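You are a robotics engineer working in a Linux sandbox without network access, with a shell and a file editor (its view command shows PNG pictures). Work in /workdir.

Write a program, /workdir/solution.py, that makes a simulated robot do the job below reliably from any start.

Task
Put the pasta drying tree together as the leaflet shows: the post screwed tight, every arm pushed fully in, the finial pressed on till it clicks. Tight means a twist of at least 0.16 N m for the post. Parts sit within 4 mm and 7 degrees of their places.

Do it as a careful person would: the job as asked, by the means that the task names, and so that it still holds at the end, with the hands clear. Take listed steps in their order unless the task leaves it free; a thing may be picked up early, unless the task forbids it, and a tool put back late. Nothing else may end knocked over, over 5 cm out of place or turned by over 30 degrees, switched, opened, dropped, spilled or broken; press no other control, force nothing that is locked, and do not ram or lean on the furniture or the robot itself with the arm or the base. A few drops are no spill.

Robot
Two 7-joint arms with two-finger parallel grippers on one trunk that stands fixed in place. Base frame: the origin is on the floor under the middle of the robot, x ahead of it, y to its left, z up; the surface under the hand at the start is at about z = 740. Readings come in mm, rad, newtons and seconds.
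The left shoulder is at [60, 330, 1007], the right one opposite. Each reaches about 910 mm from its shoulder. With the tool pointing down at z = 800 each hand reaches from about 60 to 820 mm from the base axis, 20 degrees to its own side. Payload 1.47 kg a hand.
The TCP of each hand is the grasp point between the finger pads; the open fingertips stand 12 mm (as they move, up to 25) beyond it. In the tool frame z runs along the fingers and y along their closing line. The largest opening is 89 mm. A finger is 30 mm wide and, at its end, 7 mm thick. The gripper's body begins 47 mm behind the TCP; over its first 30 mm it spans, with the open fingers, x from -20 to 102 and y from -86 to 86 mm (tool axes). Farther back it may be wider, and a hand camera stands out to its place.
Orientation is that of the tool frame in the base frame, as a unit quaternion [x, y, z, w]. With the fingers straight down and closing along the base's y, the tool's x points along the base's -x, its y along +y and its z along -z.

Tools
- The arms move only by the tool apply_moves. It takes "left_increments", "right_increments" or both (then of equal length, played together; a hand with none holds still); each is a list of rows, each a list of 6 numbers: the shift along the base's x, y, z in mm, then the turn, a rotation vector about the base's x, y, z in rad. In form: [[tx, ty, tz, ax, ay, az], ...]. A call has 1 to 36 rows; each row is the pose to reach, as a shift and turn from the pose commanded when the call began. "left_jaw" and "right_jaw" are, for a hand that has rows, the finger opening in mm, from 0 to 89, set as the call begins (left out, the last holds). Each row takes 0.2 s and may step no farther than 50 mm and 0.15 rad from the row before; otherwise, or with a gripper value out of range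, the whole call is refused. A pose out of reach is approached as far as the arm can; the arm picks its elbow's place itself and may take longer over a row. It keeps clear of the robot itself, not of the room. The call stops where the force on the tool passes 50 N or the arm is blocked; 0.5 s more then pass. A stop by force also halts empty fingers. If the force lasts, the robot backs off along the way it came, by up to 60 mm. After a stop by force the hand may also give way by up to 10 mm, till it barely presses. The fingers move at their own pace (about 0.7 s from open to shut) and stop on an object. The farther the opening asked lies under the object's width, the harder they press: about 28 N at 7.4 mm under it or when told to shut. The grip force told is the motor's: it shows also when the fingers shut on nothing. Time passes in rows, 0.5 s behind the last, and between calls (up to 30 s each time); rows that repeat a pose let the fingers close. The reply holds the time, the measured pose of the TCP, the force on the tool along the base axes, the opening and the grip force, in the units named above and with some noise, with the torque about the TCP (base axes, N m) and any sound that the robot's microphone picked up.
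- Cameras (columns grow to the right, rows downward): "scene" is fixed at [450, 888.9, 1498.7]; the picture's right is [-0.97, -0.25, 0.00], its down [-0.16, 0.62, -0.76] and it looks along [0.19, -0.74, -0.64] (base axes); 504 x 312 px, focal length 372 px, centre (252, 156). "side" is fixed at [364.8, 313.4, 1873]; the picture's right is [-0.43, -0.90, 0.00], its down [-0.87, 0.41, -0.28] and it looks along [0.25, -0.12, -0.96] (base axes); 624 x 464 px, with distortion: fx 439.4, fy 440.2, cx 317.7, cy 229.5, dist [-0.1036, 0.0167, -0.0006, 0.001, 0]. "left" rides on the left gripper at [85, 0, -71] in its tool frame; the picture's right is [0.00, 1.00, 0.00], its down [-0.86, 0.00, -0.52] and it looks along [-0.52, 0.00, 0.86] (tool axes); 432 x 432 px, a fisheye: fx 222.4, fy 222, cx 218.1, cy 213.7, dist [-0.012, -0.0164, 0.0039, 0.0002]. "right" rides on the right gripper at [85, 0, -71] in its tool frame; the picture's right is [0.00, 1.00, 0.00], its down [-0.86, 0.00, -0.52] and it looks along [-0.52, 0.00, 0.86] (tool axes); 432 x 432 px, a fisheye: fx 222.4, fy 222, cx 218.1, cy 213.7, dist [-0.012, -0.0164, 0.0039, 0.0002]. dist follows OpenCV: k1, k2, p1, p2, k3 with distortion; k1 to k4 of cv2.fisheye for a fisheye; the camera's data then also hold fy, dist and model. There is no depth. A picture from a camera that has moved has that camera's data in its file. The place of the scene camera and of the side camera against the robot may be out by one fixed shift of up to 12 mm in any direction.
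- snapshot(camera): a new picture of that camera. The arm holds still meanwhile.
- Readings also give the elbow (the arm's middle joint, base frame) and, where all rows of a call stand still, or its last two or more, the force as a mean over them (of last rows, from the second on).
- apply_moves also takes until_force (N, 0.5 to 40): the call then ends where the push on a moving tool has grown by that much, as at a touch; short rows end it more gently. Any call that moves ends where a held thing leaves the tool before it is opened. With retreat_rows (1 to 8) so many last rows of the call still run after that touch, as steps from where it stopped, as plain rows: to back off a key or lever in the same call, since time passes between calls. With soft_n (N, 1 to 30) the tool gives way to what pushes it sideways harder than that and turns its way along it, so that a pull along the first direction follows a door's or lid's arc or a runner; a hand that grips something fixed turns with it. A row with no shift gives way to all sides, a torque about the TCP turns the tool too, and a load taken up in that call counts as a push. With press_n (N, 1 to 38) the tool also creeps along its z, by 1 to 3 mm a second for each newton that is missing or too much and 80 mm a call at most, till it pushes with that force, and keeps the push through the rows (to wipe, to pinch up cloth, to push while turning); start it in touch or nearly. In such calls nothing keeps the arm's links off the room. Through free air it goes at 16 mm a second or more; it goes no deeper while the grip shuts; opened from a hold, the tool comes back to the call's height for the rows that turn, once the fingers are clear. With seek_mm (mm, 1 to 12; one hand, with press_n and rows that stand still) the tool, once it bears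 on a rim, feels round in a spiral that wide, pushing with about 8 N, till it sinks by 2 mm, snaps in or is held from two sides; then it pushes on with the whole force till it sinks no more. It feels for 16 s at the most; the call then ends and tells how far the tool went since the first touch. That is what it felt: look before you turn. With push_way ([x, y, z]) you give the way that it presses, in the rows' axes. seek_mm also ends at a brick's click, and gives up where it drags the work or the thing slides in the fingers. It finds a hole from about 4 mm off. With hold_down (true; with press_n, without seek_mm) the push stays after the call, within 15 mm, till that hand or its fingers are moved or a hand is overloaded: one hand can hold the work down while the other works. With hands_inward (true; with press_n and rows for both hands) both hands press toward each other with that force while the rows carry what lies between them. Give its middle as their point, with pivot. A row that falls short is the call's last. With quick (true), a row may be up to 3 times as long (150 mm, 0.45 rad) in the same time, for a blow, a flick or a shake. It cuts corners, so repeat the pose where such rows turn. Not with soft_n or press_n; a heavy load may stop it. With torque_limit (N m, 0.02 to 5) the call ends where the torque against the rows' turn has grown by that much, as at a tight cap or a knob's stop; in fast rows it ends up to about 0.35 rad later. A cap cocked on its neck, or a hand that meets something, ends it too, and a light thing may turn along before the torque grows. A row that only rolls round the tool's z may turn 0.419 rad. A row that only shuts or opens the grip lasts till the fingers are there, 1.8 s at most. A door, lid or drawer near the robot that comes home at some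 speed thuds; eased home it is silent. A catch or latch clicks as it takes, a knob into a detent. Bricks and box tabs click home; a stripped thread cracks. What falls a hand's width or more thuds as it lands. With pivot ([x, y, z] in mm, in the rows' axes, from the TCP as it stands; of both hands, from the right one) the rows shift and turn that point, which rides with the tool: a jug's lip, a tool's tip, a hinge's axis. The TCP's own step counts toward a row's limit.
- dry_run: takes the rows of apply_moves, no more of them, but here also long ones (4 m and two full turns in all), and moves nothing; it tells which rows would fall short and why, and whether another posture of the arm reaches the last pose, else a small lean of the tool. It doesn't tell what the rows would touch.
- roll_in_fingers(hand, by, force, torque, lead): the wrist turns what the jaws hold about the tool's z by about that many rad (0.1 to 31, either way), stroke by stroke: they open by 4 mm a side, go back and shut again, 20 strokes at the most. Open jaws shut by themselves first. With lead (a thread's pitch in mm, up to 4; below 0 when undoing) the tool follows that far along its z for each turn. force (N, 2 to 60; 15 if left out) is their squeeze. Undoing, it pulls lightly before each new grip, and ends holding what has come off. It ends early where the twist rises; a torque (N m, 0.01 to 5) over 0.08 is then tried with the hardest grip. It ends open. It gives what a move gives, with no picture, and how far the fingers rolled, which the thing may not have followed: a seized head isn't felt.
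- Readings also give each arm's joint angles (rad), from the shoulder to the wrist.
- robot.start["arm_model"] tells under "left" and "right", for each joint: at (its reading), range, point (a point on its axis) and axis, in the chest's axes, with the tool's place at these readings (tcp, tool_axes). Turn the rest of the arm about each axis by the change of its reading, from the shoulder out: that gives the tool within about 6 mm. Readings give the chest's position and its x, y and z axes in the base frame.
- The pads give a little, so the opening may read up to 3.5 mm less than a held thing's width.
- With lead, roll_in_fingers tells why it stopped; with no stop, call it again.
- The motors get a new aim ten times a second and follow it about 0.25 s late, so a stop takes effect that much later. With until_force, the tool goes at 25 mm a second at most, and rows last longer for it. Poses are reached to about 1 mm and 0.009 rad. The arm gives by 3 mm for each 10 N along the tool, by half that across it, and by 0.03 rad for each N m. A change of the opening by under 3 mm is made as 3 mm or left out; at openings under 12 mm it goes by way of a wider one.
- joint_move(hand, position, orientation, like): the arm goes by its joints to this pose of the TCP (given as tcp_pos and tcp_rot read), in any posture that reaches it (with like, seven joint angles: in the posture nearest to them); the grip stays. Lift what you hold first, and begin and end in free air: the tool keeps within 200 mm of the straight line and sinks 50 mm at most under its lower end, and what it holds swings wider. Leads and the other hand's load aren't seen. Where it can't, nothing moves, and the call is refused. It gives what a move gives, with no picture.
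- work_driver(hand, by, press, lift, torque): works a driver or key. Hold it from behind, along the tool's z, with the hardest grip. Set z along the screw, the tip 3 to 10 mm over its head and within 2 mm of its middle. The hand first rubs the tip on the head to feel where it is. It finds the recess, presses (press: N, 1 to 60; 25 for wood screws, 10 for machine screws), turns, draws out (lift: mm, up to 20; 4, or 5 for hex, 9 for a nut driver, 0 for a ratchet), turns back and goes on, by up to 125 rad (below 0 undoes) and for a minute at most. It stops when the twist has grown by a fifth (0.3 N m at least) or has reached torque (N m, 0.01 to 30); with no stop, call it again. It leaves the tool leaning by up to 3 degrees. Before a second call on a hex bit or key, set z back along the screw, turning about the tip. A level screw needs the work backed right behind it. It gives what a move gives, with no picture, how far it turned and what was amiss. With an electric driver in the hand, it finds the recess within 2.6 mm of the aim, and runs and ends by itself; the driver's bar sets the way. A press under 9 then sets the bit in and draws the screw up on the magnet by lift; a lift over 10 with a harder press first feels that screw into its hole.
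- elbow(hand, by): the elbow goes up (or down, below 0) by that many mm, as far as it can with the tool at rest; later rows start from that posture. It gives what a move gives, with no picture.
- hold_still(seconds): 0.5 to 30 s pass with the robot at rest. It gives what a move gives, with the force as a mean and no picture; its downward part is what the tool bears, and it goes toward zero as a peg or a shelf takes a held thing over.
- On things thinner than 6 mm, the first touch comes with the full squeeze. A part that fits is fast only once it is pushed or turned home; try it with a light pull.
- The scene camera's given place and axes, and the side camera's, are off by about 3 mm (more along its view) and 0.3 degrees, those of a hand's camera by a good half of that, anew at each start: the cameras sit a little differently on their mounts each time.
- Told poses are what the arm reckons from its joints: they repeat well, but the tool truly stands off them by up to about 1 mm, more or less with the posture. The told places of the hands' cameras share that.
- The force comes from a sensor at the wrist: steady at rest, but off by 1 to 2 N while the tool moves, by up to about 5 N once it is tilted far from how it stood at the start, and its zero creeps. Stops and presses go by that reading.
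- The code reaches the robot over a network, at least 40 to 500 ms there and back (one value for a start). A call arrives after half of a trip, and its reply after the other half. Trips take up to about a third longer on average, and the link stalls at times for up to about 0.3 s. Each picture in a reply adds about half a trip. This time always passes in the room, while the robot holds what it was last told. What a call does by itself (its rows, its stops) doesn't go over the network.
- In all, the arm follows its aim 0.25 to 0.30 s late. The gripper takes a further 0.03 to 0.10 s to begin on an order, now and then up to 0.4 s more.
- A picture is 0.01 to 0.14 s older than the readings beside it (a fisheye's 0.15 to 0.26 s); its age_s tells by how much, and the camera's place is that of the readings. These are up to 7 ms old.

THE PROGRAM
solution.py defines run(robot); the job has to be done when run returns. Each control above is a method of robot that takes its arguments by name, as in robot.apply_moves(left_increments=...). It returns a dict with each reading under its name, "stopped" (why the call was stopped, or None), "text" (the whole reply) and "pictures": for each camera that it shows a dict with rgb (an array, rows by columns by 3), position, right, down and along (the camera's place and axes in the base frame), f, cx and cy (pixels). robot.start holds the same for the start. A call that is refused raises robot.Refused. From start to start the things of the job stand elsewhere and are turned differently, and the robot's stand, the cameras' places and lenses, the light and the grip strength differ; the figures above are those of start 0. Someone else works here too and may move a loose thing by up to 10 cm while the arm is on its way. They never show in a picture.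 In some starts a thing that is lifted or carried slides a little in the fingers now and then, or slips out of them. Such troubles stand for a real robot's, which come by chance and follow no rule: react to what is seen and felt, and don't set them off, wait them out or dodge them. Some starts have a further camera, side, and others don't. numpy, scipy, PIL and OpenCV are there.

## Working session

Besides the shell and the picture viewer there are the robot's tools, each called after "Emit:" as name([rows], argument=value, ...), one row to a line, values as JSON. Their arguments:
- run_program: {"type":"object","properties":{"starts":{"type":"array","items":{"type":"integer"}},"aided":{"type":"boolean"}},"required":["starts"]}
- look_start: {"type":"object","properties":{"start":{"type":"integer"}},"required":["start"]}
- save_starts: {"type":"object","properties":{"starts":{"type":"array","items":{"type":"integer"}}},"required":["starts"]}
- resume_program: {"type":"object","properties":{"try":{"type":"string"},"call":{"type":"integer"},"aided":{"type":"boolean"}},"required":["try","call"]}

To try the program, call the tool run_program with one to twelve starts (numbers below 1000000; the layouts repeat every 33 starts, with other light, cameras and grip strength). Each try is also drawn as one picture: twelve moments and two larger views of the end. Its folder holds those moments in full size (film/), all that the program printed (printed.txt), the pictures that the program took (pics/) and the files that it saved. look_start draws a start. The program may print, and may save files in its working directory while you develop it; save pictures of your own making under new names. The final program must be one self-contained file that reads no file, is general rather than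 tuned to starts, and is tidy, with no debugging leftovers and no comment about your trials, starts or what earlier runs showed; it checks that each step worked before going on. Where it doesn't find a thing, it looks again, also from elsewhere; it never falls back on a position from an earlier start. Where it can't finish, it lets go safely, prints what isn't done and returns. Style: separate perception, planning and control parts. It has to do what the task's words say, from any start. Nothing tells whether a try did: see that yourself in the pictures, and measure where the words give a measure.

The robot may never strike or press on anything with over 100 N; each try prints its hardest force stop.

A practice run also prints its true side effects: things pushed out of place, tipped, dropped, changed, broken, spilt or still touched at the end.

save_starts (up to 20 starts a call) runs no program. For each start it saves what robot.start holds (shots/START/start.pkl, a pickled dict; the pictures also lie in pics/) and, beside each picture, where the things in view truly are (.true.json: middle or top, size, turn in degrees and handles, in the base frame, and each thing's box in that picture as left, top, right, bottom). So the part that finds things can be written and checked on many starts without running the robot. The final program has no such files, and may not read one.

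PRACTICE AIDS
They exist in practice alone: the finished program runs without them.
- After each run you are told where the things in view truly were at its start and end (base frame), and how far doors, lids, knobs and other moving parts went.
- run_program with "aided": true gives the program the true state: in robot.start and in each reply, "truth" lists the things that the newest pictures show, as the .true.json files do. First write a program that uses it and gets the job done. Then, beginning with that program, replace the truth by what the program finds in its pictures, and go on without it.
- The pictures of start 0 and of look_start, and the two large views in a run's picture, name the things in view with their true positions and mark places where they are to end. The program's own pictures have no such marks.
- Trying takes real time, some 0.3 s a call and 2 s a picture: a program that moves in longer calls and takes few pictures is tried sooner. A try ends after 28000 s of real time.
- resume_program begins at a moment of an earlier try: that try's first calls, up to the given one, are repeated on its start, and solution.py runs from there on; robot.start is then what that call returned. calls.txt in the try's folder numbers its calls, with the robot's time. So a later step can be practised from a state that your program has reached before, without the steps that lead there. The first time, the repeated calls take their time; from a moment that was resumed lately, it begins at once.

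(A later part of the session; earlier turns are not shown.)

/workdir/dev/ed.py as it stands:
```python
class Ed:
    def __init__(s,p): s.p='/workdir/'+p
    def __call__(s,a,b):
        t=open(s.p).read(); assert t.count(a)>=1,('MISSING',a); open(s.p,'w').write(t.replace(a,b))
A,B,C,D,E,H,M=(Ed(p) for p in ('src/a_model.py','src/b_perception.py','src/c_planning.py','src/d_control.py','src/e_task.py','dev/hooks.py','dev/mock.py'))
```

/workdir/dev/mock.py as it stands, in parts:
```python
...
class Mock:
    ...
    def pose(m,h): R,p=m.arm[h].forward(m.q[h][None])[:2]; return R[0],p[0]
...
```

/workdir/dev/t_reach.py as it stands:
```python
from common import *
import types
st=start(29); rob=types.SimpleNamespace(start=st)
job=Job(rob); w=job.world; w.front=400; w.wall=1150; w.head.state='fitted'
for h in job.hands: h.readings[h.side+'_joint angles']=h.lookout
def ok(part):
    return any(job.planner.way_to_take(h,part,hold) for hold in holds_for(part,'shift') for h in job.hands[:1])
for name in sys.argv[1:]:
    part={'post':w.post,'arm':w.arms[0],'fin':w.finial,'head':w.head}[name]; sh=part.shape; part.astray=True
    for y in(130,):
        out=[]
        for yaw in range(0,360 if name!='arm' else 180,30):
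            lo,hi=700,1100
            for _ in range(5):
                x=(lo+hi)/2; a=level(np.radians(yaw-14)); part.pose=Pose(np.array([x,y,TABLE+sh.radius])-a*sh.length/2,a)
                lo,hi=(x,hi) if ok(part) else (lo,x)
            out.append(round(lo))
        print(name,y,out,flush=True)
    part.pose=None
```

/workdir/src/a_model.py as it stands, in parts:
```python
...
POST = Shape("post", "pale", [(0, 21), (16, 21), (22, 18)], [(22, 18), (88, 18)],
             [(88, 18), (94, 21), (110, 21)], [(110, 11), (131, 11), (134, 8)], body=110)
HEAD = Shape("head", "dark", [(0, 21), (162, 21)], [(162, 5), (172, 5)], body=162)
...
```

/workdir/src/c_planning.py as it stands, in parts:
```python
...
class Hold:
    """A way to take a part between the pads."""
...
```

```bash
cd /workdir/dev && python3 - <<'E'
from ed import *
C('''                 for sense in (1, -1)]
    elif part.pose.upright:''','''                 for sense in (1, -1)]
        holds += [Hold(80 + off, 12, 64, tilt, 4, sense, skew, cost=4 + tilt / 60 + abs(off) / 30 + 2 * abs(skew))
                  for tilt in (40, 60) for off in (0, -45, 45) for sense in (1, -1) for skew in SKEWS + (-0.9, 0.9)]
    elif part.pose.upright:''')
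C('''            holds = [Hold(along, width, 86 if skew else width + 26, tilt, drop, sense, skew,
                          cost=tilt / 60 + (drops[0] - drop) / 8 + 2 * abs(skew))
                     for tilt in (0, 25, 45, 60) for drop in drops for sense in (1, -1)
                     for skew in (0, -0.3, 0.3, -0.55, 0.55)]
''','''            places = [(along, width, 0)] + [(end, 42, 3) for end in {POST: (10, 100), HEAD: (45, 125)}.get(shape, ())]
            holds = [Hold(along, width, 86 if skew else width + 26, tilt, drop, sense, skew,
                          cost=cost + tilt / 60 + (drops[0] - drop) / 8 + 2 * abs(skew))
                     for along, width, cost in places for tilt in (0, 25, 45, 60) for drop in drops
                     for sense in (1, -1) for skew in (0,) + SKEWS]
''')
C('''ARM_GRIP = 106.0 ''','''SKEWS = (-0.3, 0.3, -0.55, 0.55)    # of the jaws against a lying part that is out of reach otherwise
ARM_GRIP = 106.0 ''')
E
OMP_NUM_THREADS=1 python3 t_reach.py post & OMP_NUM_THREADS=1 python3 t_reach.py arm; wait; cat mock.py
```

```text
arm 130 [975, 962, 938, 888, 938, 950]
post 130 [975, 962, 938, 875, 925, 938, 950, 938, 925, 875, 938, 962]
from common import *
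LAY=pickle.load(open('/workdir/dev/layouts.pkl','rb'))
class Refused(Exception): pass
class O:
    def __init__(s,sh,pose): s.shape,s.pose,s.on,s.by=sh,pose,None,None
class Mock:
    Refused=Refused
    def __init__(m,s,log=False,move=None,drop=None):
        d=start(s); m.d=d; L=LAY[s%33]; m.L=L; m.log=log; m.t=0; m.n=0; m.npic=0; m.warn={}; m.rng=np.random.default_rng(s); m.move=move; m.drop=drop; m.grips=0
        m.obj=[O(NAMES[n],Pose(f,a)) for n,f,a,y in L['obj']]; g=lambda sh:[o for o in m.obj if o.shape is sh][0]
        m.base,m.post,m.head,m.fin=g(BASE),g(POST),g(HEAD),g(FINIAL); m.yaw=np.radians([y for n,f,a,y in L['obj'] if 'head' in n][0]+180); m.screw=0
        m.arm={h:Arm(d,h) for h in SIDES}; m.q={h:np.array(d[h+'_joint angles'],float) for h in SIDES}; m.w={h:88.7 for h in SIDES}; m.has={h:None for h in SIDES}; m.tq={h:0 for h in SIDES}; m.braced=False; m.snap=False; m.snapn=12 if s%3 else 20; m.creep=()
        m.cam={}
        for h in SIDES:
            P=d['pictures'][h]; R,p=tool(d,h); m.cam[h]=(np.array([P[k] for k in('right','down','along')])@R,R.T@(np.array(P['position'])-p))
        m.rests=[o.pose for o in m.obj if o.shape is DOWEL]
        m.start={**d,**m.read(),'pictures':{c:m.render(c) for c in('left','right')}|{c:None for c in('scene','side')}}
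    def pose(m,h): R,p=m.arm[h].forward(m.q[h][None])[:2]; return R[0],p[0]
    def read(m,stopped=None,**k):
        r={'stopped':stopped,'clock':m.t,**k}
        for h in SIDES:
            R,p=m.pose(h); r.update({h+'_tcp_pos':p,h+'_tcp_rot':Rotation.from_matrix(R).as_quat(),h+'_joint angles':m.q[h].copy(),h+'_gripper_width':m.w[h],h+'_contact_force':np.zeros(3),h+'_ft_torque':m.tq[h]*UP})
        return r
    def render(m,c):
        P=dict(m.d['pictures'][c])
        if c in SIDES:
            R,p=m.pose(c); A=m.cam[c][0]@R.T; P.update(right=A[0],down=A[1],along=A[2],position=p+R@m.cam[c][1])
        H,W=P['rgb'].shape[:2]; P['rgb']=np.full((H,W,3),(90,115,85),np.uint8); v=View(P); u=(np.stack(np.meshgrid(np.arange(W),np.arange(H)),-1)-v.centre)/v.focal; r=length(u)+1e-9
        ray=(np.dstack([u*(np.sin(r*(1+.012*r*r+.012*r**4))/r)[...,None],np.cos(r*(1+.012*r*r+.012*r**4))]) if v.fisheye else np.dstack([u,np.ones((H,W))]))@v.axes
        t=(TABLE-v.position[2])/np.minimum(ray[...,2],-1e-3); G=v.position+ray*t[...,None]; fr,wall,sl=m.L['edges']
        im=P['rgb'].copy(); im[(G[...,0]<fr)|(abs(G[...,1])>700)]=(60,45,45); im[G[...,0]>wall]=(190,185,170)
        polys=[]
        def add(cloud,col,bias=0):
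            if ((cloud-v.position)@v.axes[2]).max()>0: polys.append((length(cloud.mean(0)-v.position)+bias,v.project(v.outline(cloud)),col))
        if m.L['leaf']:
            e,hd=m.L['leaf']; s=level(hd+np.pi/2)*210; up=LEAFLET_LEAN*level(hd)+265*UP
            add(np.array([e+a*s+b*up for a in np.linspace(-1,1,9) for b in np.linspace(0,1,9)]),(225,222,205),2000)
        for o in m.obj:
            for cl in (FITTED_DOWEL if o.shape is DOWEL and o.on else o.shape).clouds(o.pose): add(cl,(90,50,30) if o.shape is HEAD else (200,155,95),900 if o.shape is BASE else 0)
        hd=m.head.pose; dh=min(length(cl.mean(0)-v.position) for cl in HEAD.clouds(hd)[:1])
        if m.head.on:
            for z,a in zip(HOLE_HEIGHTS,HOLE_ANGLES+m.yaw):
                ar=np.linspace(0,6.28,24); M,N=head_surface(hd,a+np.arcsin(6.5*np.cos(ar)/21),z+6.5*np.sin(ar))
                if (unit(v.position-M)*N).sum(-1).min()>0: polys.append((dh-0.1,v.project(M),(25,15,10)))
        for h in SIDES:
            R,p=m.pose(h); tip,i=fingertip(m.w[h]),m.w[h]/2+.35
            for sg in(1,-1): add(np.array(list(itertools.product((-15,15),(sg*i,sg*(i+7)),(tip-40,tip))))@R.T+p,(22,22,22),-30)
        for _,pl,col in sorted(polys,key=lambda x:-x[0]): cv2.fillPoly(im,[np.round(pl*16).astype(np.int32)],col,cv2.LINE_8,4)
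        P['rgb']=np.clip(cv2.GaussianBlur(im,(0,0),0.8)+m.rng.normal(0,2,im.shape),0,255).astype(np.uint8); return P
    def snapshot(m,camera):
        m.npic+=1; P=m.render(camera); m.lastpic=P; return m.read(pictures={camera:P})
    def w_(m,k,v=None):
        if k not in m.warn: m.warn[k]=(m.n,v); m.log and print('   WARN',k,v)
    def tree(m):
        c=m.base.pose.foot
        if m.post.on: m.post.pose=Pose(at_height(c,BASE_TOP+max(0,5-m.screw/6.283*1.25)),UP)
        if m.head.on: m.head.pose=Pose(at_height(c,SHOULDER),UP)
        if m.fin.on: m.fin.pose=Pose(at_height(c,HEAD_TOP),UP)
        for o in m.obj:
            if o.shape is DOWEL and o.on:
                u=level(m.yaw+HOLE_ANGLES[o.on-1]); o.pose=Pose(at_height(c,SHOULDER+HOLE_HEIGHTS[o.on-1])+u*o.r,unit(u-0.033*UP))
    def setq(m,h,q):
        R0,p0=m.pose(h); m.q[h]=q; R,p=m.pose(h); o=m.has[h]; a=turn_vector(R@R0.T)[2]
        if (q<m.arm[h].low-0.15).any() or (q>m.arm[h].high+0.15).any(): m.w_('joint limit '+h,q)
        if o is m.base: o.pose=o.pose.shifted((p-p0)*(1,1,0))
        elif o is m.post and o.on: m.screw=min(m.screw-a,8*np.pi); m.tq[h]=-0.3 if m.screw>=8*np.pi and m.braced and a<-0.01 else 0
        elif o is m.head and o.on: m.yaw+=a
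        elif o and o.shape is DOWEL and o.on: o.r=max(ARM_START,o.r+(p-p0)@o.pose.axis)
        elif o: o.pose=o.by.moved(R,p)
        m.tree()
        if m.move and o is None:
            t=m.move[0](m)
            if length(t.pose.point(t.shape.length/2)-p)<m.move[1]:
                for _ in range(200):
                    c=t.pose.shifted(level(m.rng.uniform(0,6.3))*m.rng.uniform(40,100)); B=part_balls(t.shape,c) if t.shape is not BASE else np.array([[*c.point(13),95]])
                    if c.foot[0]>m.L['edges'][0]+60 and all(so.gap(B).min()>10 for x in m.obj if x is not t for so in Part(x.shape,x.pose).solids(0)): t.pose=c; break
                m.move=None
        if m.drop and o and not o.on and m.grips==m.drop and p[2]>m.zg+60 and o is not m.base:
            c=o.pose.point(o.shape.length/2); u=level(m.rng.uniform(0,6.3))
            for k in range(200):
                q_=Pose(at_height(c+m.rng.normal(0,10+k,3),TABLE+o.shape.radius)-u*o.shape.length/2,u)
                if q_.foot[0]>m.L['edges'][0]+60 and all(so.gap(part_balls(o.shape,q_)).min()>8 for x in m.obj if x is not o for so in Part(x.shape,x.pose).solids(0)) and all(length(r.point(80)-q_.point(o.shape.length/2))>130 for r in m.rests): break
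            o.pose=q_; m.has[h]=None; m.w[h]=0; m.drop=None
        B=m.arm[h].balls(q[None],hand_balls(m.w[h]))[0]; ot='left' if h=='right' else 'right'; B2=m.arm[ot].balls(m.q[ot][None],hand_balls(m.w[ot]))[0]
        g=(cdist(B[:,:3],B2[:,:3])-B[:,3:]-B2[:,3]).min()
        if g<5: m.w_('arm-arm',round(g))
        if (B[:,2]-B[:,3]).min()<TABLE-.5: m.w_('table')
        Bh=part_balls(o.shape,o.pose)-(0,0,0,0.25*o.shape.radius) if o and not o.on and o is not m.base else None
        for x in m.obj:
            if x is m.has[h] or length(x.pose.foot-p)>600: continue
            so=Part(x.shape,x.pose).solids(0); g=min(s.gap(B).min() for s in so)
            if g<-1.5 and not (m.w[h]<5 and x.on and x.shape in (DOWEL,FINIAL) and g>-4): m.w_(f'{h} hits {x.shape.name}',round(g))
            if Bh is not None and not(x.on or x is m.base) and min(s.gap(Bh).min() for s in so)<-1: m.w_(f'held {o.shape.name} hits {x.shape.name}')
    def tip(m,o): return min((o.pose,o.pose.reversed(160)),key=lambda q:length((q.foot-m.base.pose.foot)[:2]))
    def contact(m,h):
        o=m.has[h]; R,p=m.pose(h); c=m.base.pose.foot
        if o is None:
            if m.w[h]>5: return False
            f=p+R@(-15,0,25); f2=p+R@(0,0,25)
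            if length((f-c)[:2])<89 and f[2]<=BASE_TOP: m.braced=True; return True
            if m.fin.on and length((f2-c)[:2])<10: return f2[2]<=HEAD_TOP+36
            e=p+R@(15,0,25)
            for x in m.obj:
                if x.shape is DOWEL and x.on:
                    d=e-x.pose.point(160)
                    if length(d)<5 and d@x.pose.axis<0: x.r=max(ARM_START,x.r+d@x.pose.axis); m.tree(); m.w_('pushed %d'%x.on,round(length(d),1)); return x.r<=ARM_START
            return bool(m.post.on) and length((f2-c)[:2])<10 and f2[2]<=m.post.pose.foot[2]+134
        if o.shape is DOWEL and m.head.on and o.pose.foot[2]>880:
            q=m.tip(o); d=q.foot-c; r=d@unit(q.axis*(1,1,0))
            if r>21: return False
            k=np.argmin(abs(q.foot[2]-SHOULDER-HOLE_HEIGHTS)); u=level(m.yaw+HOLE_ANGLES[k]); e=np.hypot(q.foot[2]-SHOULDER-HOLE_HEIGHTS[k],np.cross(u,d)[2])
            if r>19: m.err=e
            if e>2 and not o.on: m.w_(f'rim {k}',round(e,1)); return True
            return r<=ARM_START
        for t,z,dp,tol in((m.post,771,7,1.5),(m.head,SHOULDER,24,3),(m.fin,HEAD_TOP+1,9,0.7)):
            e=length((o.pose.foot-c)[:2])
            if o is t and e<20:
                if e>tol and o.pose.foot[2]<=z+dp: m.w_('rim '+o.shape.name,round(e,1)); return True
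                return o.pose.foot[2]<=z
        return np.vstack(o.shape.clouds(o.pose))[:,2].min()<=(754 if o.shape is DOWEL else TABLE)
    def jaw(m,h,w):
        R,p=m.pose(h); o=m.has[h]; c=m.base.pose.foot
        if w>m.w[h]:
            m.w[h]=w; m.has[h]=None; m.tq[h]=0
            if o and not o.on and o is not m.base:
                if o.shape is DOWEL and o.pose.foot[2]>880:
                    q=m.tip(o); o.on=1+int(np.argmin(abs(q.foot[2]-SHOULDER-HOLE_HEIGHTS))); o.r=(q.foot-c)@q.axis
                elif length((o.pose.foot-c)[:2])<4: o.on=1
                else:
                    low=np.vstack(o.shape.clouds(o.pose))[:,2].min()-(754 if o.shape is DOWEL else TABLE)
                    if low>1.5: m.w_('dropped '+o.shape.name,low)
                m.tree()
            return
        if o: return
        for x in m.obj:
            al=np.arange(0,38 if x is m.base else x.shape.length,1.); Q=x.pose.seen_from(R,p); P=Q.point(al); rad=np.where(al>26,4.,0) if x is m.base else x.shape.radius_at(al)
            ok=(abs(P[:,0])<15)&(P[:,2]<fingertip(2*rad.max()))&(P[:,2]>-20)&(abs(P[:,1])+rad<m.w[h]/2+.5)&(rad>0)
            if ok.any() and 2*rad[ok].max()>w:
                i=np.flatnonzero(ok)[ok.sum()//2]; m.w[h]=2*rad[ok].max()-.4; m.has[h]=x
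                if not x.on and x is not m.base: a=unit(Q.axis*(1,0,1)); x.by=Pose(P[i]*(1,0,1)-al[i]*a,a); x.pose=x.by.moved(R,p); m.grips+=1; m.zg=p[2]
                return
        m.w[h]=w
    def apply_moves(m,**k):
        h='left' if 'left_increments' in k else 'right'; rows=np.array(k[h+'_increments']); m.n+=1; m.t+=0.6+.2*len(rows); R0,p0=m.pose(h); stopped=None; ex={}
        st=np.diff(np.vstack([np.zeros(6),rows]),axis=0); roll=not rows[:,:5].any()
        if len(rows)>36 or length(st[:,:3]).max()>50 or length(st[:,3:]).max()>(0.419 if roll else 0.15): raise Refused('row too long')
        if h+'_jaw' in k: m.jaw(h,k[h+'_jaw'])
        if m.has[h] is None and not k.get('hold_down') and m.w[h]<5: m.braced=False
        if 'seek_mm' in k: o=m.has[h]; rows=np.array([[*(m.base.pose.foot-o.pose.foot)[:2],-z,0,0,0] for z in np.arange(0,30,.5)])
        elif 'press_n' in k:
            rows=np.array([[*(np.array(k['push_way'])*z),0,0,0] for z in np.arange(0,30,.5)])
            if (m.fin.on or m.has[h] is m.fin) and k['press_n']>m.snapn and k['push_way'][2]<-.9:
                ex['heard']='snap'; m.snap=True
                for x in m.obj:
                    if x.shape is DOWEL and x.on in m.creep: x.r+=4
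                m.tree()
        elif 'until_force' in k: rows=np.outer(np.linspace(0,1,int(length(rows[-1,:3])/(0.6 if m.has[h] or m.w[h]<5 else 8))+2)[1:],rows[-1])
        for r in rows if rows.any() else ():
            q,ok=m.arm[h].solve(m.q[h][None],(turn(r[3:])@R0)[None],(p0+r[:3])[None],1)
            for _ in range(6):
                R,p=m.arm[h].forward(q)[:2]
                if length(p[0]-p0-r[:3])<0.05: break
                q=m.arm[h].solve(q,(turn(r[3:])@R0)[None],(p0+r[:3]+(p0+r[:3]-p[0])/(length(p0+r[:3]-p[0])+1e-9)*1.6*0)[None],2)[0] if length(p[0]-p0-r[:3])>1.6 else m.fine(h,q,turn(r[3:])@R0,p0+r[:3])
            m.setq(h,q[0])
            if ('until_force' in k or 'press_n' in k) and m.contact(h): stopped='force' if 'until_force' in k else None; break
            if 'torque_limit' in k and m.tq[h]: stopped='torque'; break
        if m.log: print(m.n,h,'move',len(rows),m.pose(h)[1],round(m.w[h],1),{a:b for a,b in k.items() if 'incr' not in a},stopped)
        return m.read(stopped,**ex)
    def fine(m,h,q,R,p):
        r,x,P,A=m.arm[h].forward(q); e=np.r_[(p-x[0])/300,turn_vector(R@r[0].T)]; J=np.hstack([np.cross(A[0],x[0]-P[0])/300,A[0]]).T
        return q+np.linalg.lstsq(J,e,rcond=1e-3)[0]
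    def joint_move(m,hand,position,orientation,like):
        m.n+=1; q0=m.q[hand]; q1=np.array(like); m.t+=.6+abs(q1-q0).max()/.8
        for q in np.linspace(q0,q1,int(abs(q1-q0).max()*12)+2)[1:]: m.setq(hand,q)
        if m.log: print(m.n,hand,'joint',np.array(position),q1)
        return m.read()
    def ok(m): return m.post.on and m.screw>=8*np.pi and m.head.on and m.snap and sorted(o.on or 0 for o in m.obj if o.shape is DOWEL)==list(range(1,9)) and max(o.r for o in m.obj if o.shape is DOWEL)<ARM_START+2
if __name__=='__main__':
    import io,contextlib,traceback
    log='-v' in sys.argv; opt=dict(a.split('=') for a in sys.argv[1:] if '=' in a)
    for s in [int(a) for a in sys.argv[1:] if a.isdigit()]:
        mv=(lambda m:getattr(m,opt['move']),130) if 'move' in opt else None
        m=Mock(s,log,mv,int(opt.get('drop',0))); t0=time.time(); out=io.StringIO(); m.creep=eval(opt.get('creep','()'))
        try:
            with contextlib.redirect_stdout(sys.stdout if log else out): S.run(m)
        except Exception: traceback.print_exc()
        msgs=[l for l in out.getvalue().split('\n') if l and not l.startswith(('Arm ','The '))]
        print(s,'OK' if m.ok() else 'FAIL',f'sim {m.t:.0f}s calls {m.n} pics {m.npic} cpu {time.time()-t0:.0f}s grips {m.grips}',m.warn,list(dict.fromkeys(msgs)),flush=True)
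```

```bash
cd /workdir; ls; cat build.sh; wc -l src/*.py dev/*.py; ls runs | tail -20
```

```text
__pycache__
build.sh
dev
exp
mk.sh
mont.py
pics
runs
shots
solution.py
src
src_v1
start0
summ.py
t1.py
t2.py
t3.py
v
#!/bin/sh
# ./build.sh -> clean solution.py ; ./build.sh dev -> with logging hooks
cd /workdir; cat src/[a-e]_*.py > solution.py
[ "$1" = dev ] && printf '\n\nexec(compile(open("/workdir/dev/hooks.py").read(), "hooks.py", "exec"))\n' >> solution.py
python3 -m py_compile solution.py && wc -l solution.py
   331 src/a_model.py
   656 src/b_perception.py
   540 src/c_planning.py
   171 src/d_control.py
   671 src/e_task.py
    26 dev/colstat.py
    37 dev/common.py
    13 dev/dbg_set.py
    12 dev/dbg_travel.py
     5 dev/ed.py
    19 dev/grab.py
    19 dev/holes.py
    86 dev/hooks.py
    14 dev/mklay.py
   188 dev/mock.py
    18 dev/prof.py
    12 dev/rec.py
    17 dev/replay.py
    17 dev/t_balls.py
    28 dev/t_fin.py
    12 dev/t_find.py
    15 dev/t_fit.py
    28 dev/t_hole.py
    11 dev/t_hole2.py
    16 dev/t_mount.py
    11 dev/t_near.py
     9 dev/t_near2.py
    11 dev/t_near3.py
    19 dev/t_reach.py
    16 dev/t_ref.py
    23 dev/t_ref2.py
    13 dev/t_stud.py
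  3064 total
015_start9
016_start9
017_start9
018_start15
018_start2
018_start32
019_start0
019_start15
019_start5
019_start9
020_start0
020_start11
020_start15
020_start16
020_start19
020_start29
020_start3
020_start7
021_start11
022_start11
```

```bash
cd /workdir; cat src/a_model.py src/d_control.py
```

```text
"""Assemble a wooden pasta drying tree with a two-armed robot.

The program has five parts: the model of the kit and the gripper, perception,
planning, control, and the job itself. Lengths are in mm, angles in rad, and
places in the robot's base frame unless a name says otherwise.
"""
import copy
import heapq
import itertools
from collections import Counter
from dataclasses import dataclass, replace

import cv2
import numpy as np
from scipy.spatial.distance import cdist
from scipy.spatial.transform import Rotation

# =============================================================================
# Model: geometry helpers, the kit and the gripper
# =============================================================================

X, Y, UP = np.eye(3)
SIDES = ("left", "right")


class Setback(Exception):
    """A step did not work out; it may be tried again."""


class Refusal(Setback):
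    """The robot would not do what was asked, and has not moved."""


def unit(vector):
    vector = np.asarray(vector, float)
    return vector / (np.linalg.norm(vector, axis=-1, keepdims=True) + 1e-12)


def length(vector):
    return np.linalg.norm(vector, axis=-1)


def wrap(angle):
    return (angle + np.pi) % (2 * np.pi) - np.pi


def ramp(value, low, high):
    return np.clip((value - low) / (high - low), 0.0, 1.0)


def level(heading):
    """The horizontal unit vector with this heading."""
    return np.stack([np.cos(heading), np.sin(heading), np.zeros_like(heading)], -1)


def heading_of(vector):
    return np.arctan2(vector[..., 1], vector[..., 0])


def at_height(point, z):
    return np.array([point[0], point[1], z])


def turn(vector):
    return Rotation.from_rotvec(vector).as_matrix()


def turn_vector(rotation):
    return Rotation.from_matrix(rotation).as_rotvec()


def turn_onto(start, goal):
    """The shortest rotation that takes one direction to another."""
    normal = np.cross(start, goal)
    return turn(unit(normal) * np.arctan2(length(normal), start @ goal))


def frame(z, y):
    """The rotation with this z axis and a y axis as near to y as may be."""
    x, z = np.broadcast_arrays(unit(np.cross(y, z)), unit(z))
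    return np.stack([x, np.cross(z, x), z], -1)


def pointing(heading, tilt):
    """A hand that leans from straight down toward its camera's heading (or away, below 0)."""
    return frame(level(heading) * np.sin(tilt) - UP * np.cos(tilt), level(heading - np.pi / 2))


@dataclass(frozen=True, eq=False)
class Pose:
    """Where a turned part is: the middle of its foot and the direction of its axis."""
    foot: np.ndarray
    axis: np.ndarray

    def point(self, along):
        return self.foot + np.multiply.outer(along, self.axis)

    def moved(self, rotation, shift):
        return Pose(rotation @ self.foot + shift, rotation @ self.axis)

    def seen_from(self, rotation, origin):
        return Pose(rotation.T @ (self.foot - origin), rotation.T @ self.axis)

    def shifted(self, shift):
        return Pose(self.foot + shift, self.axis)

    def turned(self, vector, along):
        """The pose after a turn about a point of the axis."""
        axis = turn(vector) @ self.axis
        return Pose(self.point(along) - along * axis, axis)

    def reversed(self, span):
        return Pose(self.point(span), -self.axis)

    @property
    def upright(self):
        return self.axis[2] > 0.9

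    @property
    def rotation(self):
        return frame(self.axis, Y if self.upright else UP)


class Shape:
    """A turned part, made of convex pieces that are each a list of (height, radius)."""

    def __init__(self, name, colour, *pieces, body=None):
        self.name, self.colour = name, colour
        self.pieces = [np.array(piece, float) for piece in pieces]
        self.length, self.radius = np.vstack(self.pieces).max(0)
        self.body = body or self.length     # the length that looks the same end for end

    def radius_at(self, along):
        return np.max([np.interp(along, *piece.T, left=0, right=0) for piece in self.pieces], 0)

    def clouds(self, pose):
        """For each piece, points whose convex hull it is."""
        angles = np.linspace(0, 2 * np.pi, 96 if self.radius > 50 else 48, endpoint=False)
        ring = level(angles) @ turn_onto(UP if pose.axis[2] > 0 else -UP, pose.axis).T
        return [np.vstack([pose.point(along) + radius * ring for along, radius in piece])
                for piece in self.pieces]


TABLE = 740.0
BASE = Shape("base", "pale", [(4, 95), (16.5, 95), (26, 87)])
POST = Shape("post", "pale", [(0, 21), (16, 21), (22, 18)], [(22, 18), (88, 18)],
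             [(88, 18), (94, 21), (110, 21)], [(110, 11), (131, 11), (134, 8)], body=110)
HEAD = Shape("head", "dark", [(0, 21), (162, 21)], [(162, 5), (172, 5)], body=162)
FINIAL = Shape("finial", "pale", [(0, 15), (4.5, 15)],
               [(12.5, 10.3), (17, 14.2), (21, 15.7), (24, 16), (27, 15.5), (30, 13.8), (33, 10.6), (36, 4)])
DOWEL = Shape("arm", "pale", [(0, 4.5), (1.5, 6), (158.5, 6), (160, 4.5)])
FITTED_DOWEL = Shape("arm", "pale", [(30, 6), (158.5, 6), (160, 4.5)])      # what stands out of the head

BASE_TOP = TABLE + 26
SHOULDER = BASE_TOP + 110            # of the screwed-in post; the head stands on it
HEAD_TOP = SHOULDER + 162
THREAD_TURNS, THREAD_LENGTH = 4, 5.0
STUD_LENGTH, TENON_LENGTH, PEG_LENGTH = 12.0, 24.0, 10.0
HOLE_HEIGHTS = 35.5 + 16.0 * np.arange(8)           # over the head's foot
HOLE_ANGLES = np.radians(135.0) * np.arange(8)      # from the lowest hole
HOLE_RADIUS, HOLE_DEPTH = 6.5, 30.0
ARM_START = HEAD.radius - HOLE_DEPTH                # inner end of a fitted arm, from the axis
ARM_DROOP = 0.033                                   # of a fitted arm, by the play in its hole
REST_HEIGHT = TABLE + 20                            # of an arm's axis on its rest
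LEAFLET_WIDTH, LEAFLET_HEIGHT, LEAFLET_LEAN = 420.0, 265.0, 134.0

# How each part can rest: the height of its middle and whether it lies. The usual way comes first.
RESTING = {
    BASE: [(TABLE + 13, False)],
    HEAD: [(TABLE + 86, False), (TABLE + 21, True)],
    POST: [(TABLE + 21, True), (TABLE + 67, False)],
    DOWEL: [(REST_HEIGHT, True), (TABLE + 6, True), (BASE_TOP + 6, True)],
    FINIAL: [(TABLE + 18, False), (TABLE + 16, True), (BASE_TOP + 18, False), (BASE_TOP + 16, True)],
}

FINGER_WIDTH, FINGER_THICKNESS = 30.0, 7.0
CAMERA_IN_TOOL = np.array([85.0, 0.0, -71.0])
CAMERA_TILT = np.radians(31)         # of a hand whose camera looks straight down


def fingertip(opening):
    """How far the fingertips stand beyond the TCP; they swing on links as they shut."""
    return np.sqrt(55.0 ** 2 - (opening / 2 - 9) ** 2) - 30.0


def finger_balls(opening):
    """Balls (x, y, z, radius) in the tool frame that cover the fingers and their links."""
    y, z = opening / 2, fingertip(opening)
    one = [(x, y + 3.5, z - 3.5, 3.5) for x in (-12, -4, 4, 12)]
    one += [(x, y + 6, z - back, 6) for x in (-9.5, 0, 9.5) for back in (13, 23, 33)]
    one += [(0, y + 14, z - 46, 14), (0, y + 26, z - 61, 16), (0, y / 2 + 36, z / 2 - 76, 18)]
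    return np.vstack([one, np.multiply(one, (1, -1, 1, 1))])


BODY_BALLS = np.array([(0, y, -64, 22) for y in (-36, -12, 12, 36)]
                      + [(0, -24, -102, 40), (0, 24, -102, 40), (0, 0, -145, 48)], float)
CAMERA_BALLS = np.array([(86, 0, -78, 23), (66, 0, -106, 14), (48, 0, -124, 14)], float)


def hand_balls(opening):
    return np.vstack([finger_balls(opening), BODY_BALLS, CAMERA_BALLS])


def part_balls(shape, pose):
    along = np.linspace(shape.radius, shape.length - shape.radius, int(shape.length / shape.radius / 1.5) + 1)
    return np.column_stack([pose.point(along), np.full(len(along), 1.2 * shape.radius)])


def place_balls(balls, rotation, position):
    """Balls of the tool frame in the base frame; the poses may be stacked."""
    centres = balls[:, :3] @ np.swapaxes(rotation, -1, -2) + position[..., None, :]
    return np.concatenate([centres, np.broadcast_to(balls[:, 3:], centres.shape[:-1] + (1,))], -1)


@dataclass(frozen=True, eq=False)
class Solid:
    """A box (three half sizes) or a cylinder about its z (radius, half length), with the room it needs."""
    centre: np.ndarray
    rotation: np.ndarray
    half: tuple
    room: float

    def gap(self, balls):
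        local = (balls[..., :3] - self.centre) @ self.rotation
        if len(self.half) == 2:
            local = np.stack([length(local[..., :2]), local[..., 2]], -1)
        over = np.abs(local) - self.half
        return length(np.maximum(over, 0)) + np.minimum(over.max(-1), 0) - balls[..., 3] - self.room


@dataclass(eq=False)
class Part:
    shape: Shape
    pose: Pose = None               # None while its place is not known
    state: str = "loose"            # or "held", or "fitted"
    hole: int = None                # of a fitted arm
    astray: bool = False            # whether it may rest in an unusual way
    doubted: bool = False           # whether a close look has failed to find it at its place

    def lose(self):
        self.state, self.pose, self.hole, self.astray = "loose", None, None, True

    @property
    def middle(self):
        return self.pose.point(self.shape.length / 2)

    def clouds(self):
        return (self.shape if self.hole is None else FITTED_DOWEL).clouds(self.pose)

    def solids(self, room):
        return [Solid(self.pose.point((piece[0, 0] + piece[-1, 0]) / 2), self.pose.rotation,
                      (piece[:, 1].max(), (piece[-1, 0] - piece[0, 0]) / 2), room)
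                for piece in self.shape.pieces]


class World:
    """What is known of the table and the things on it."""

    def __init__(self):
        self.front, self.wall, self.slope = 300.0, 950.0, 0.0
        self.leaflet = None
        self.base, self.post, self.head, self.finial = (Part(shape) for shape in (BASE, POST, HEAD, FINIAL))
        self.arms = [Part(DOWEL) for _ in HOLE_HEIGHTS]
        self.slots = []             # poses of arms on the rests, also of those taken since
        self.hole_heading = None    # of the lowest hole in the fitted head

    @property
    def kit(self):
        return [self.base, self.head, self.post, *self.arms, self.finial]

    def parts(self, *states):
        return [part for part in self.kit if part.state in states and part.pose is not None]

    def tree(self):
        return [self.base] + self.parts("fitted")

    def fitted_arms(self):
        return [arm for arm in self.arms if arm.state == "fitted"]

    def loose_top(self):
        """The height over which a hand passes anything loose, wherever that has been put."""
        return TABLE + (185 if self.head.state == "loose" else 75)

    def on_axis(self, z):
        return at_height(self.base.pose.foot, z)

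    def arm_pose(self, hole, heading=None):
        """The pose of an arm that is fully in this hole, as the head stands or while the hole has this heading."""
        heading = self.hole_heading + HOLE_ANGLES[hole] if heading is None else heading
        return Pose(self.on_axis(SHOULDER + HOLE_HEIGHTS[hole]) + ARM_START * level(heading), level(heading))

    def place_tree(self, middle):
        """Put the base here, and with it all that is fitted to it."""
        self.base.pose = Pose(at_height(middle, TABLE), UP)
        for part, z in ((self.post, BASE_TOP), (self.head, SHOULDER), (self.finial, HEAD_TOP)):
            if part.state == "fitted":
                part.pose = Pose(self.on_axis(z), UP)
        self.turn_head(self.hole_heading)

    def turn_head(self, hole_heading):
        self.hole_heading = hole_heading
        for arm in self.fitted_arms():
            seat = self.arm_pose(arm.hole)
            arm.pose = Pose(seat.foot, unit(seat.axis - ARM_DROOP * UP))

    def inside_table(self, spots):
        """How far spots are from the table's front edge and from the wall."""
        x = spots[..., 0] - self.slope * spots[..., 1]
        return np.minimum(x - self.front, self.wall - x)

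    def rests(self):
        solids = []
        for slot in self.slots:
            rotation, middle = frame(UP, np.cross(UP, slot.axis)), slot.point(DOWEL.length / 2)
            solids.append(Solid(at_height(middle, TABLE), rotation, (56, 24, 5), 0.5))
            solids += [Solid(at_height(middle + side * slot.axis, TABLE), rotation, (7, 24, 21), 1.5)
                       for side in (-56, 56)]
        return solids

    def furniture(self):
        solids = [Solid(np.array([self.wall + 500, 0, TABLE]), turn(-np.arctan(self.slope) * UP),
                        (500, 2000, 2000), 25)]
        if self.leaflet is not None:
            edge, heading = self.leaflet
            rise = LEAFLET_LEAN * level(heading) + LEAFLET_HEIGHT * UP
            rotation = frame(rise, level(heading + np.pi / 2))
            solids.append(Solid(edge + rise / 2 + 50 * rotation[:, 0], rotation,
                                (50, LEAFLET_WIDTH / 2, length(rise) / 2), 10))
        return solids


# =============================================================================
# Control
# =============================================================================

class Hand:
    """Moves one arm, and keeps track of what its gripper holds."""

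    def __init__(self, robot, side, readings):
        self.robot, self.side, self.readings = robot, side, readings
        self.arm = Arm(robot.start, side)
        self.other = None
        self.mount_error = np.zeros(3)
        self.commanded = None       # rotation and position, while they are known
        self.width = None           # of what the jaws are shut on
        self.part = None            # that it carries
        self.in_hand = None         # that part's pose in the tool frame
        self.way_out = []           # tool poses that lead back to free air, the nearest last
        self.busy = False           # whether it works on the tree together with the other hand
        self.clicked = False
        rotation = pointing(0.0, CAMERA_TILT)
        position = np.array([390, 0.88 * self.arm.shoulder[1], TABLE + 510]) - rotation @ CAMERA_IN_TOOL
        self.lookout = self.arm.postures(rotation[None], position[None])[0][0, 0]

    def reading(self, name):
        return np.array(self.readings[f"{self.side}_{name}"], float)

    position = property(lambda self: self.reading("tcp_pos"))
    rotation = property(lambda self: Rotation.from_quat(self.reading("tcp_rot")).as_matrix())
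    joints = property(lambda self: self.reading("joint angles"))
    opening = property(lambda self: float(np.clip(self.reading("gripper_width"), 0, 89)))
    force = property(lambda self: self.reading("contact_force"))
    torque = property(lambda self: self.reading("ft_torque"))
    aim = property(lambda self: self.commanded or (self.rotation, self.position))
    stays = property(lambda self: self.busy or self.part is not None)
    parked = property(lambda self: np.abs(self.joints - self.lookout).max() < 0.25)
    held_pose = property(lambda self: self.in_hand.moved(self.rotation, self.position))

    def short_of(self, seat):
        """How far the held part still has to go along its axis to take this pose."""
        return (self.held_pose.foot - seat.foot) @ seat.axis

    def tool_balls(self):
        balls = hand_balls(self.opening)
        return np.vstack([balls, part_balls(self.part.shape, self.in_hand)]) if self.part else balls

    def balls(self, joints=None):
        return self.arm.balls((self.joints if joints is None else joints)[None], self.tool_balls())[0]

    def call(self, control, **arguments):
        try:
            reply = getattr(self.robot, control)(**arguments)
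        except self.robot.Refused as refusal:
            raise Refusal(f"the {self.side} arm refused: {refusal}") from refusal
        self.readings.update(reply)
        self.clicked |= any(sound in str(reply.get("heard")) for sound in ("snap", "click"))
        if self.part and self.opening < self.width - 4.5:
            part, self.part = self.part, None
            part.lose()
            raise Setback(f"the {part.shape.name} slipped out of the fingers")
        return reply

    def picture(self):
        return self.call("snapshot", camera=self.side)["pictures"][self.side]

    def run(self, rows, jaw=None, **options):
        """Play rows, which count from the commanded pose; returns why they were stopped, or None."""
        rows, before, self.commanded = np.asarray(rows, float), self.commanded, None
        if jaw is not None:
            options[f"{self.side}_jaw"] = float(jaw)
        stopped = self.call("apply_moves", **{f"{self.side}_increments": rows.tolist()}, **options)["stopped"]
        if before and not stopped and length(before[1] + rows[-1, :3] - self.position) < 12:
            self.commanded = turn(rows[-1, 3:]) @ before[0], before[1] + rows[-1, :3]
        elif before or stopped or rows.any():
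            self.commanded = self.rotation, self.position
        return stopped

    def move(self, rotation, position, pace=0.7):
        """Go straight to a pose, starting and ending gently. After a press, the first go falls short."""
        for goes_left in (0,) if self.commanded else (2, 1, 0):
            step = np.append(position - self.aim[1], turn_vector(rotation @ self.aim[0].T))
            count = int(np.clip(np.ceil(1.5 * max(length(step[:3]) / 48, length(step[3:]) / 0.145) / pace), 1, 35))
            share = np.append(np.arange(1, count + 1) / count, 1)
            stopped = self.run(np.outer(share ** 2 * (3 - 2 * share), step))
            if stopped or not goes_left or length(position - self.position) < 3:
                break
            self.commanded = None
        if stopped or length(position - self.position) > 15:
            raise Setback(f"the {self.side} hand was held up ({stopped or 'out of reach'})")

    def advance(self, rotation, position):
        """Move, and remember the way back."""
        self.way_out.append(self.aim)
        self.move(rotation, position)

    def shift(self, vector):
        self.run([np.append(vector, np.zeros(3))])

    def feel(self, goal, force, *slow):
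        """Go toward a position until a touch, slowly in these ranges of the way left; tells whether it touched."""
        way = goal - self.aim[1]
        left = np.linspace(length(way), 0, 200)
        paces = np.full(len(left), 5.0)
        for low, high in slow:
            paces[(left >= low) & (left <= high)] = 1.0
        rows = np.cumsum(length(way) / len(left) / paces)
        count = int(np.clip(np.ceil(rows[-1]), 1, 35))
        shares = np.interp(np.linspace(0, rows[-1], count + 1)[1:], rows, np.linspace(0, 1, len(left)))
        return bool(self.run(np.outer(np.append(shares, 1), np.append(way, np.zeros(3))), until_force=force))

    def press(self, way, force, **options):
        """Push with this force. The commanded pose then lies deeper than the tool by an unknown amount."""
        if not self.run(np.zeros((5, 6)), press_n=force, push_way=list(map(float, way)), **options):
            self.commanded = None

    def roll(self, angle, step=0.4, **options):
        """Turn about the vertical through the TCP, with the tool pointing straight down."""
        count = int(np.clip(np.ceil(abs(angle) / step), 1, 35))
        rows = np.outer(np.append(np.arange(1, count + 1), count) * angle / count, np.append(np.zeros(3), UP))
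        return self.run(rows, **options) if abs(angle) > 0.005 else None

    def roll_room(self, direction):
        """How far the wrist can still roll counterclockwise (1) or clockwise (-1), seen from above."""
        wrist = self.joints[6]
        room = wrist - self.arm.low[6] if direction * self.arm.roll_sign > 0 else self.arm.high[6] - wrist
        return max(room - 0.12, 0.0)

    def set_jaw(self, opening):
        for _ in range(3):
            if abs(self.opening - opening) >= 4:
                self.run(np.zeros((1, 6)), opening)

    def grip(self, width, name):
        """Shut the jaws on a thing this wide."""
        self.width = width
        self.run(np.zeros((1, 6)), 0)
        for _ in range(3):
            if self.opening > width + 1.5:
                self.run(np.zeros((1, 6)), 0)
        if not width - 4 < self.opening < width + 2.5:
            raise Setback(f"the {self.side} hand did not get hold of the {name}")

    def release(self):
        width, self.width, self.part = self.width, None, None
        if width is not None:
            self.set_jaw(min(max(width, self.opening) + 18, 89))

    def withdraw(self):
        """Let go of anything that it does not carry, and go back to free air the way it came."""
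        self.busy = False
        if not self.part:
            self.release()
        while self.way_out:
            self.move(*self.way_out.pop())

    def go_by_joints(self, joints, halvings=3):
        """Go to a posture; a move that the robot refuses as a whole is made in halves."""
        rotation, position = (value[0] for value in self.arm.forward(joints[None])[:2])
        self.commanded = None
        try:
            reply = self.call("joint_move", hand=self.side, position=position.tolist(), like=joints.tolist(),
                              orientation=Rotation.from_matrix(rotation).as_quat().tolist())
        except Refusal:
            if not halvings:
                raise
            self.go_by_joints((self.joints + joints) / 2, halvings - 1)
            return self.go_by_joints(joints, halvings - 1)
        if reply["stopped"]:
            raise Setback(f"the {self.side} arm was held up ({reply['stopped']})")
        self.commanded = rotation, position
```

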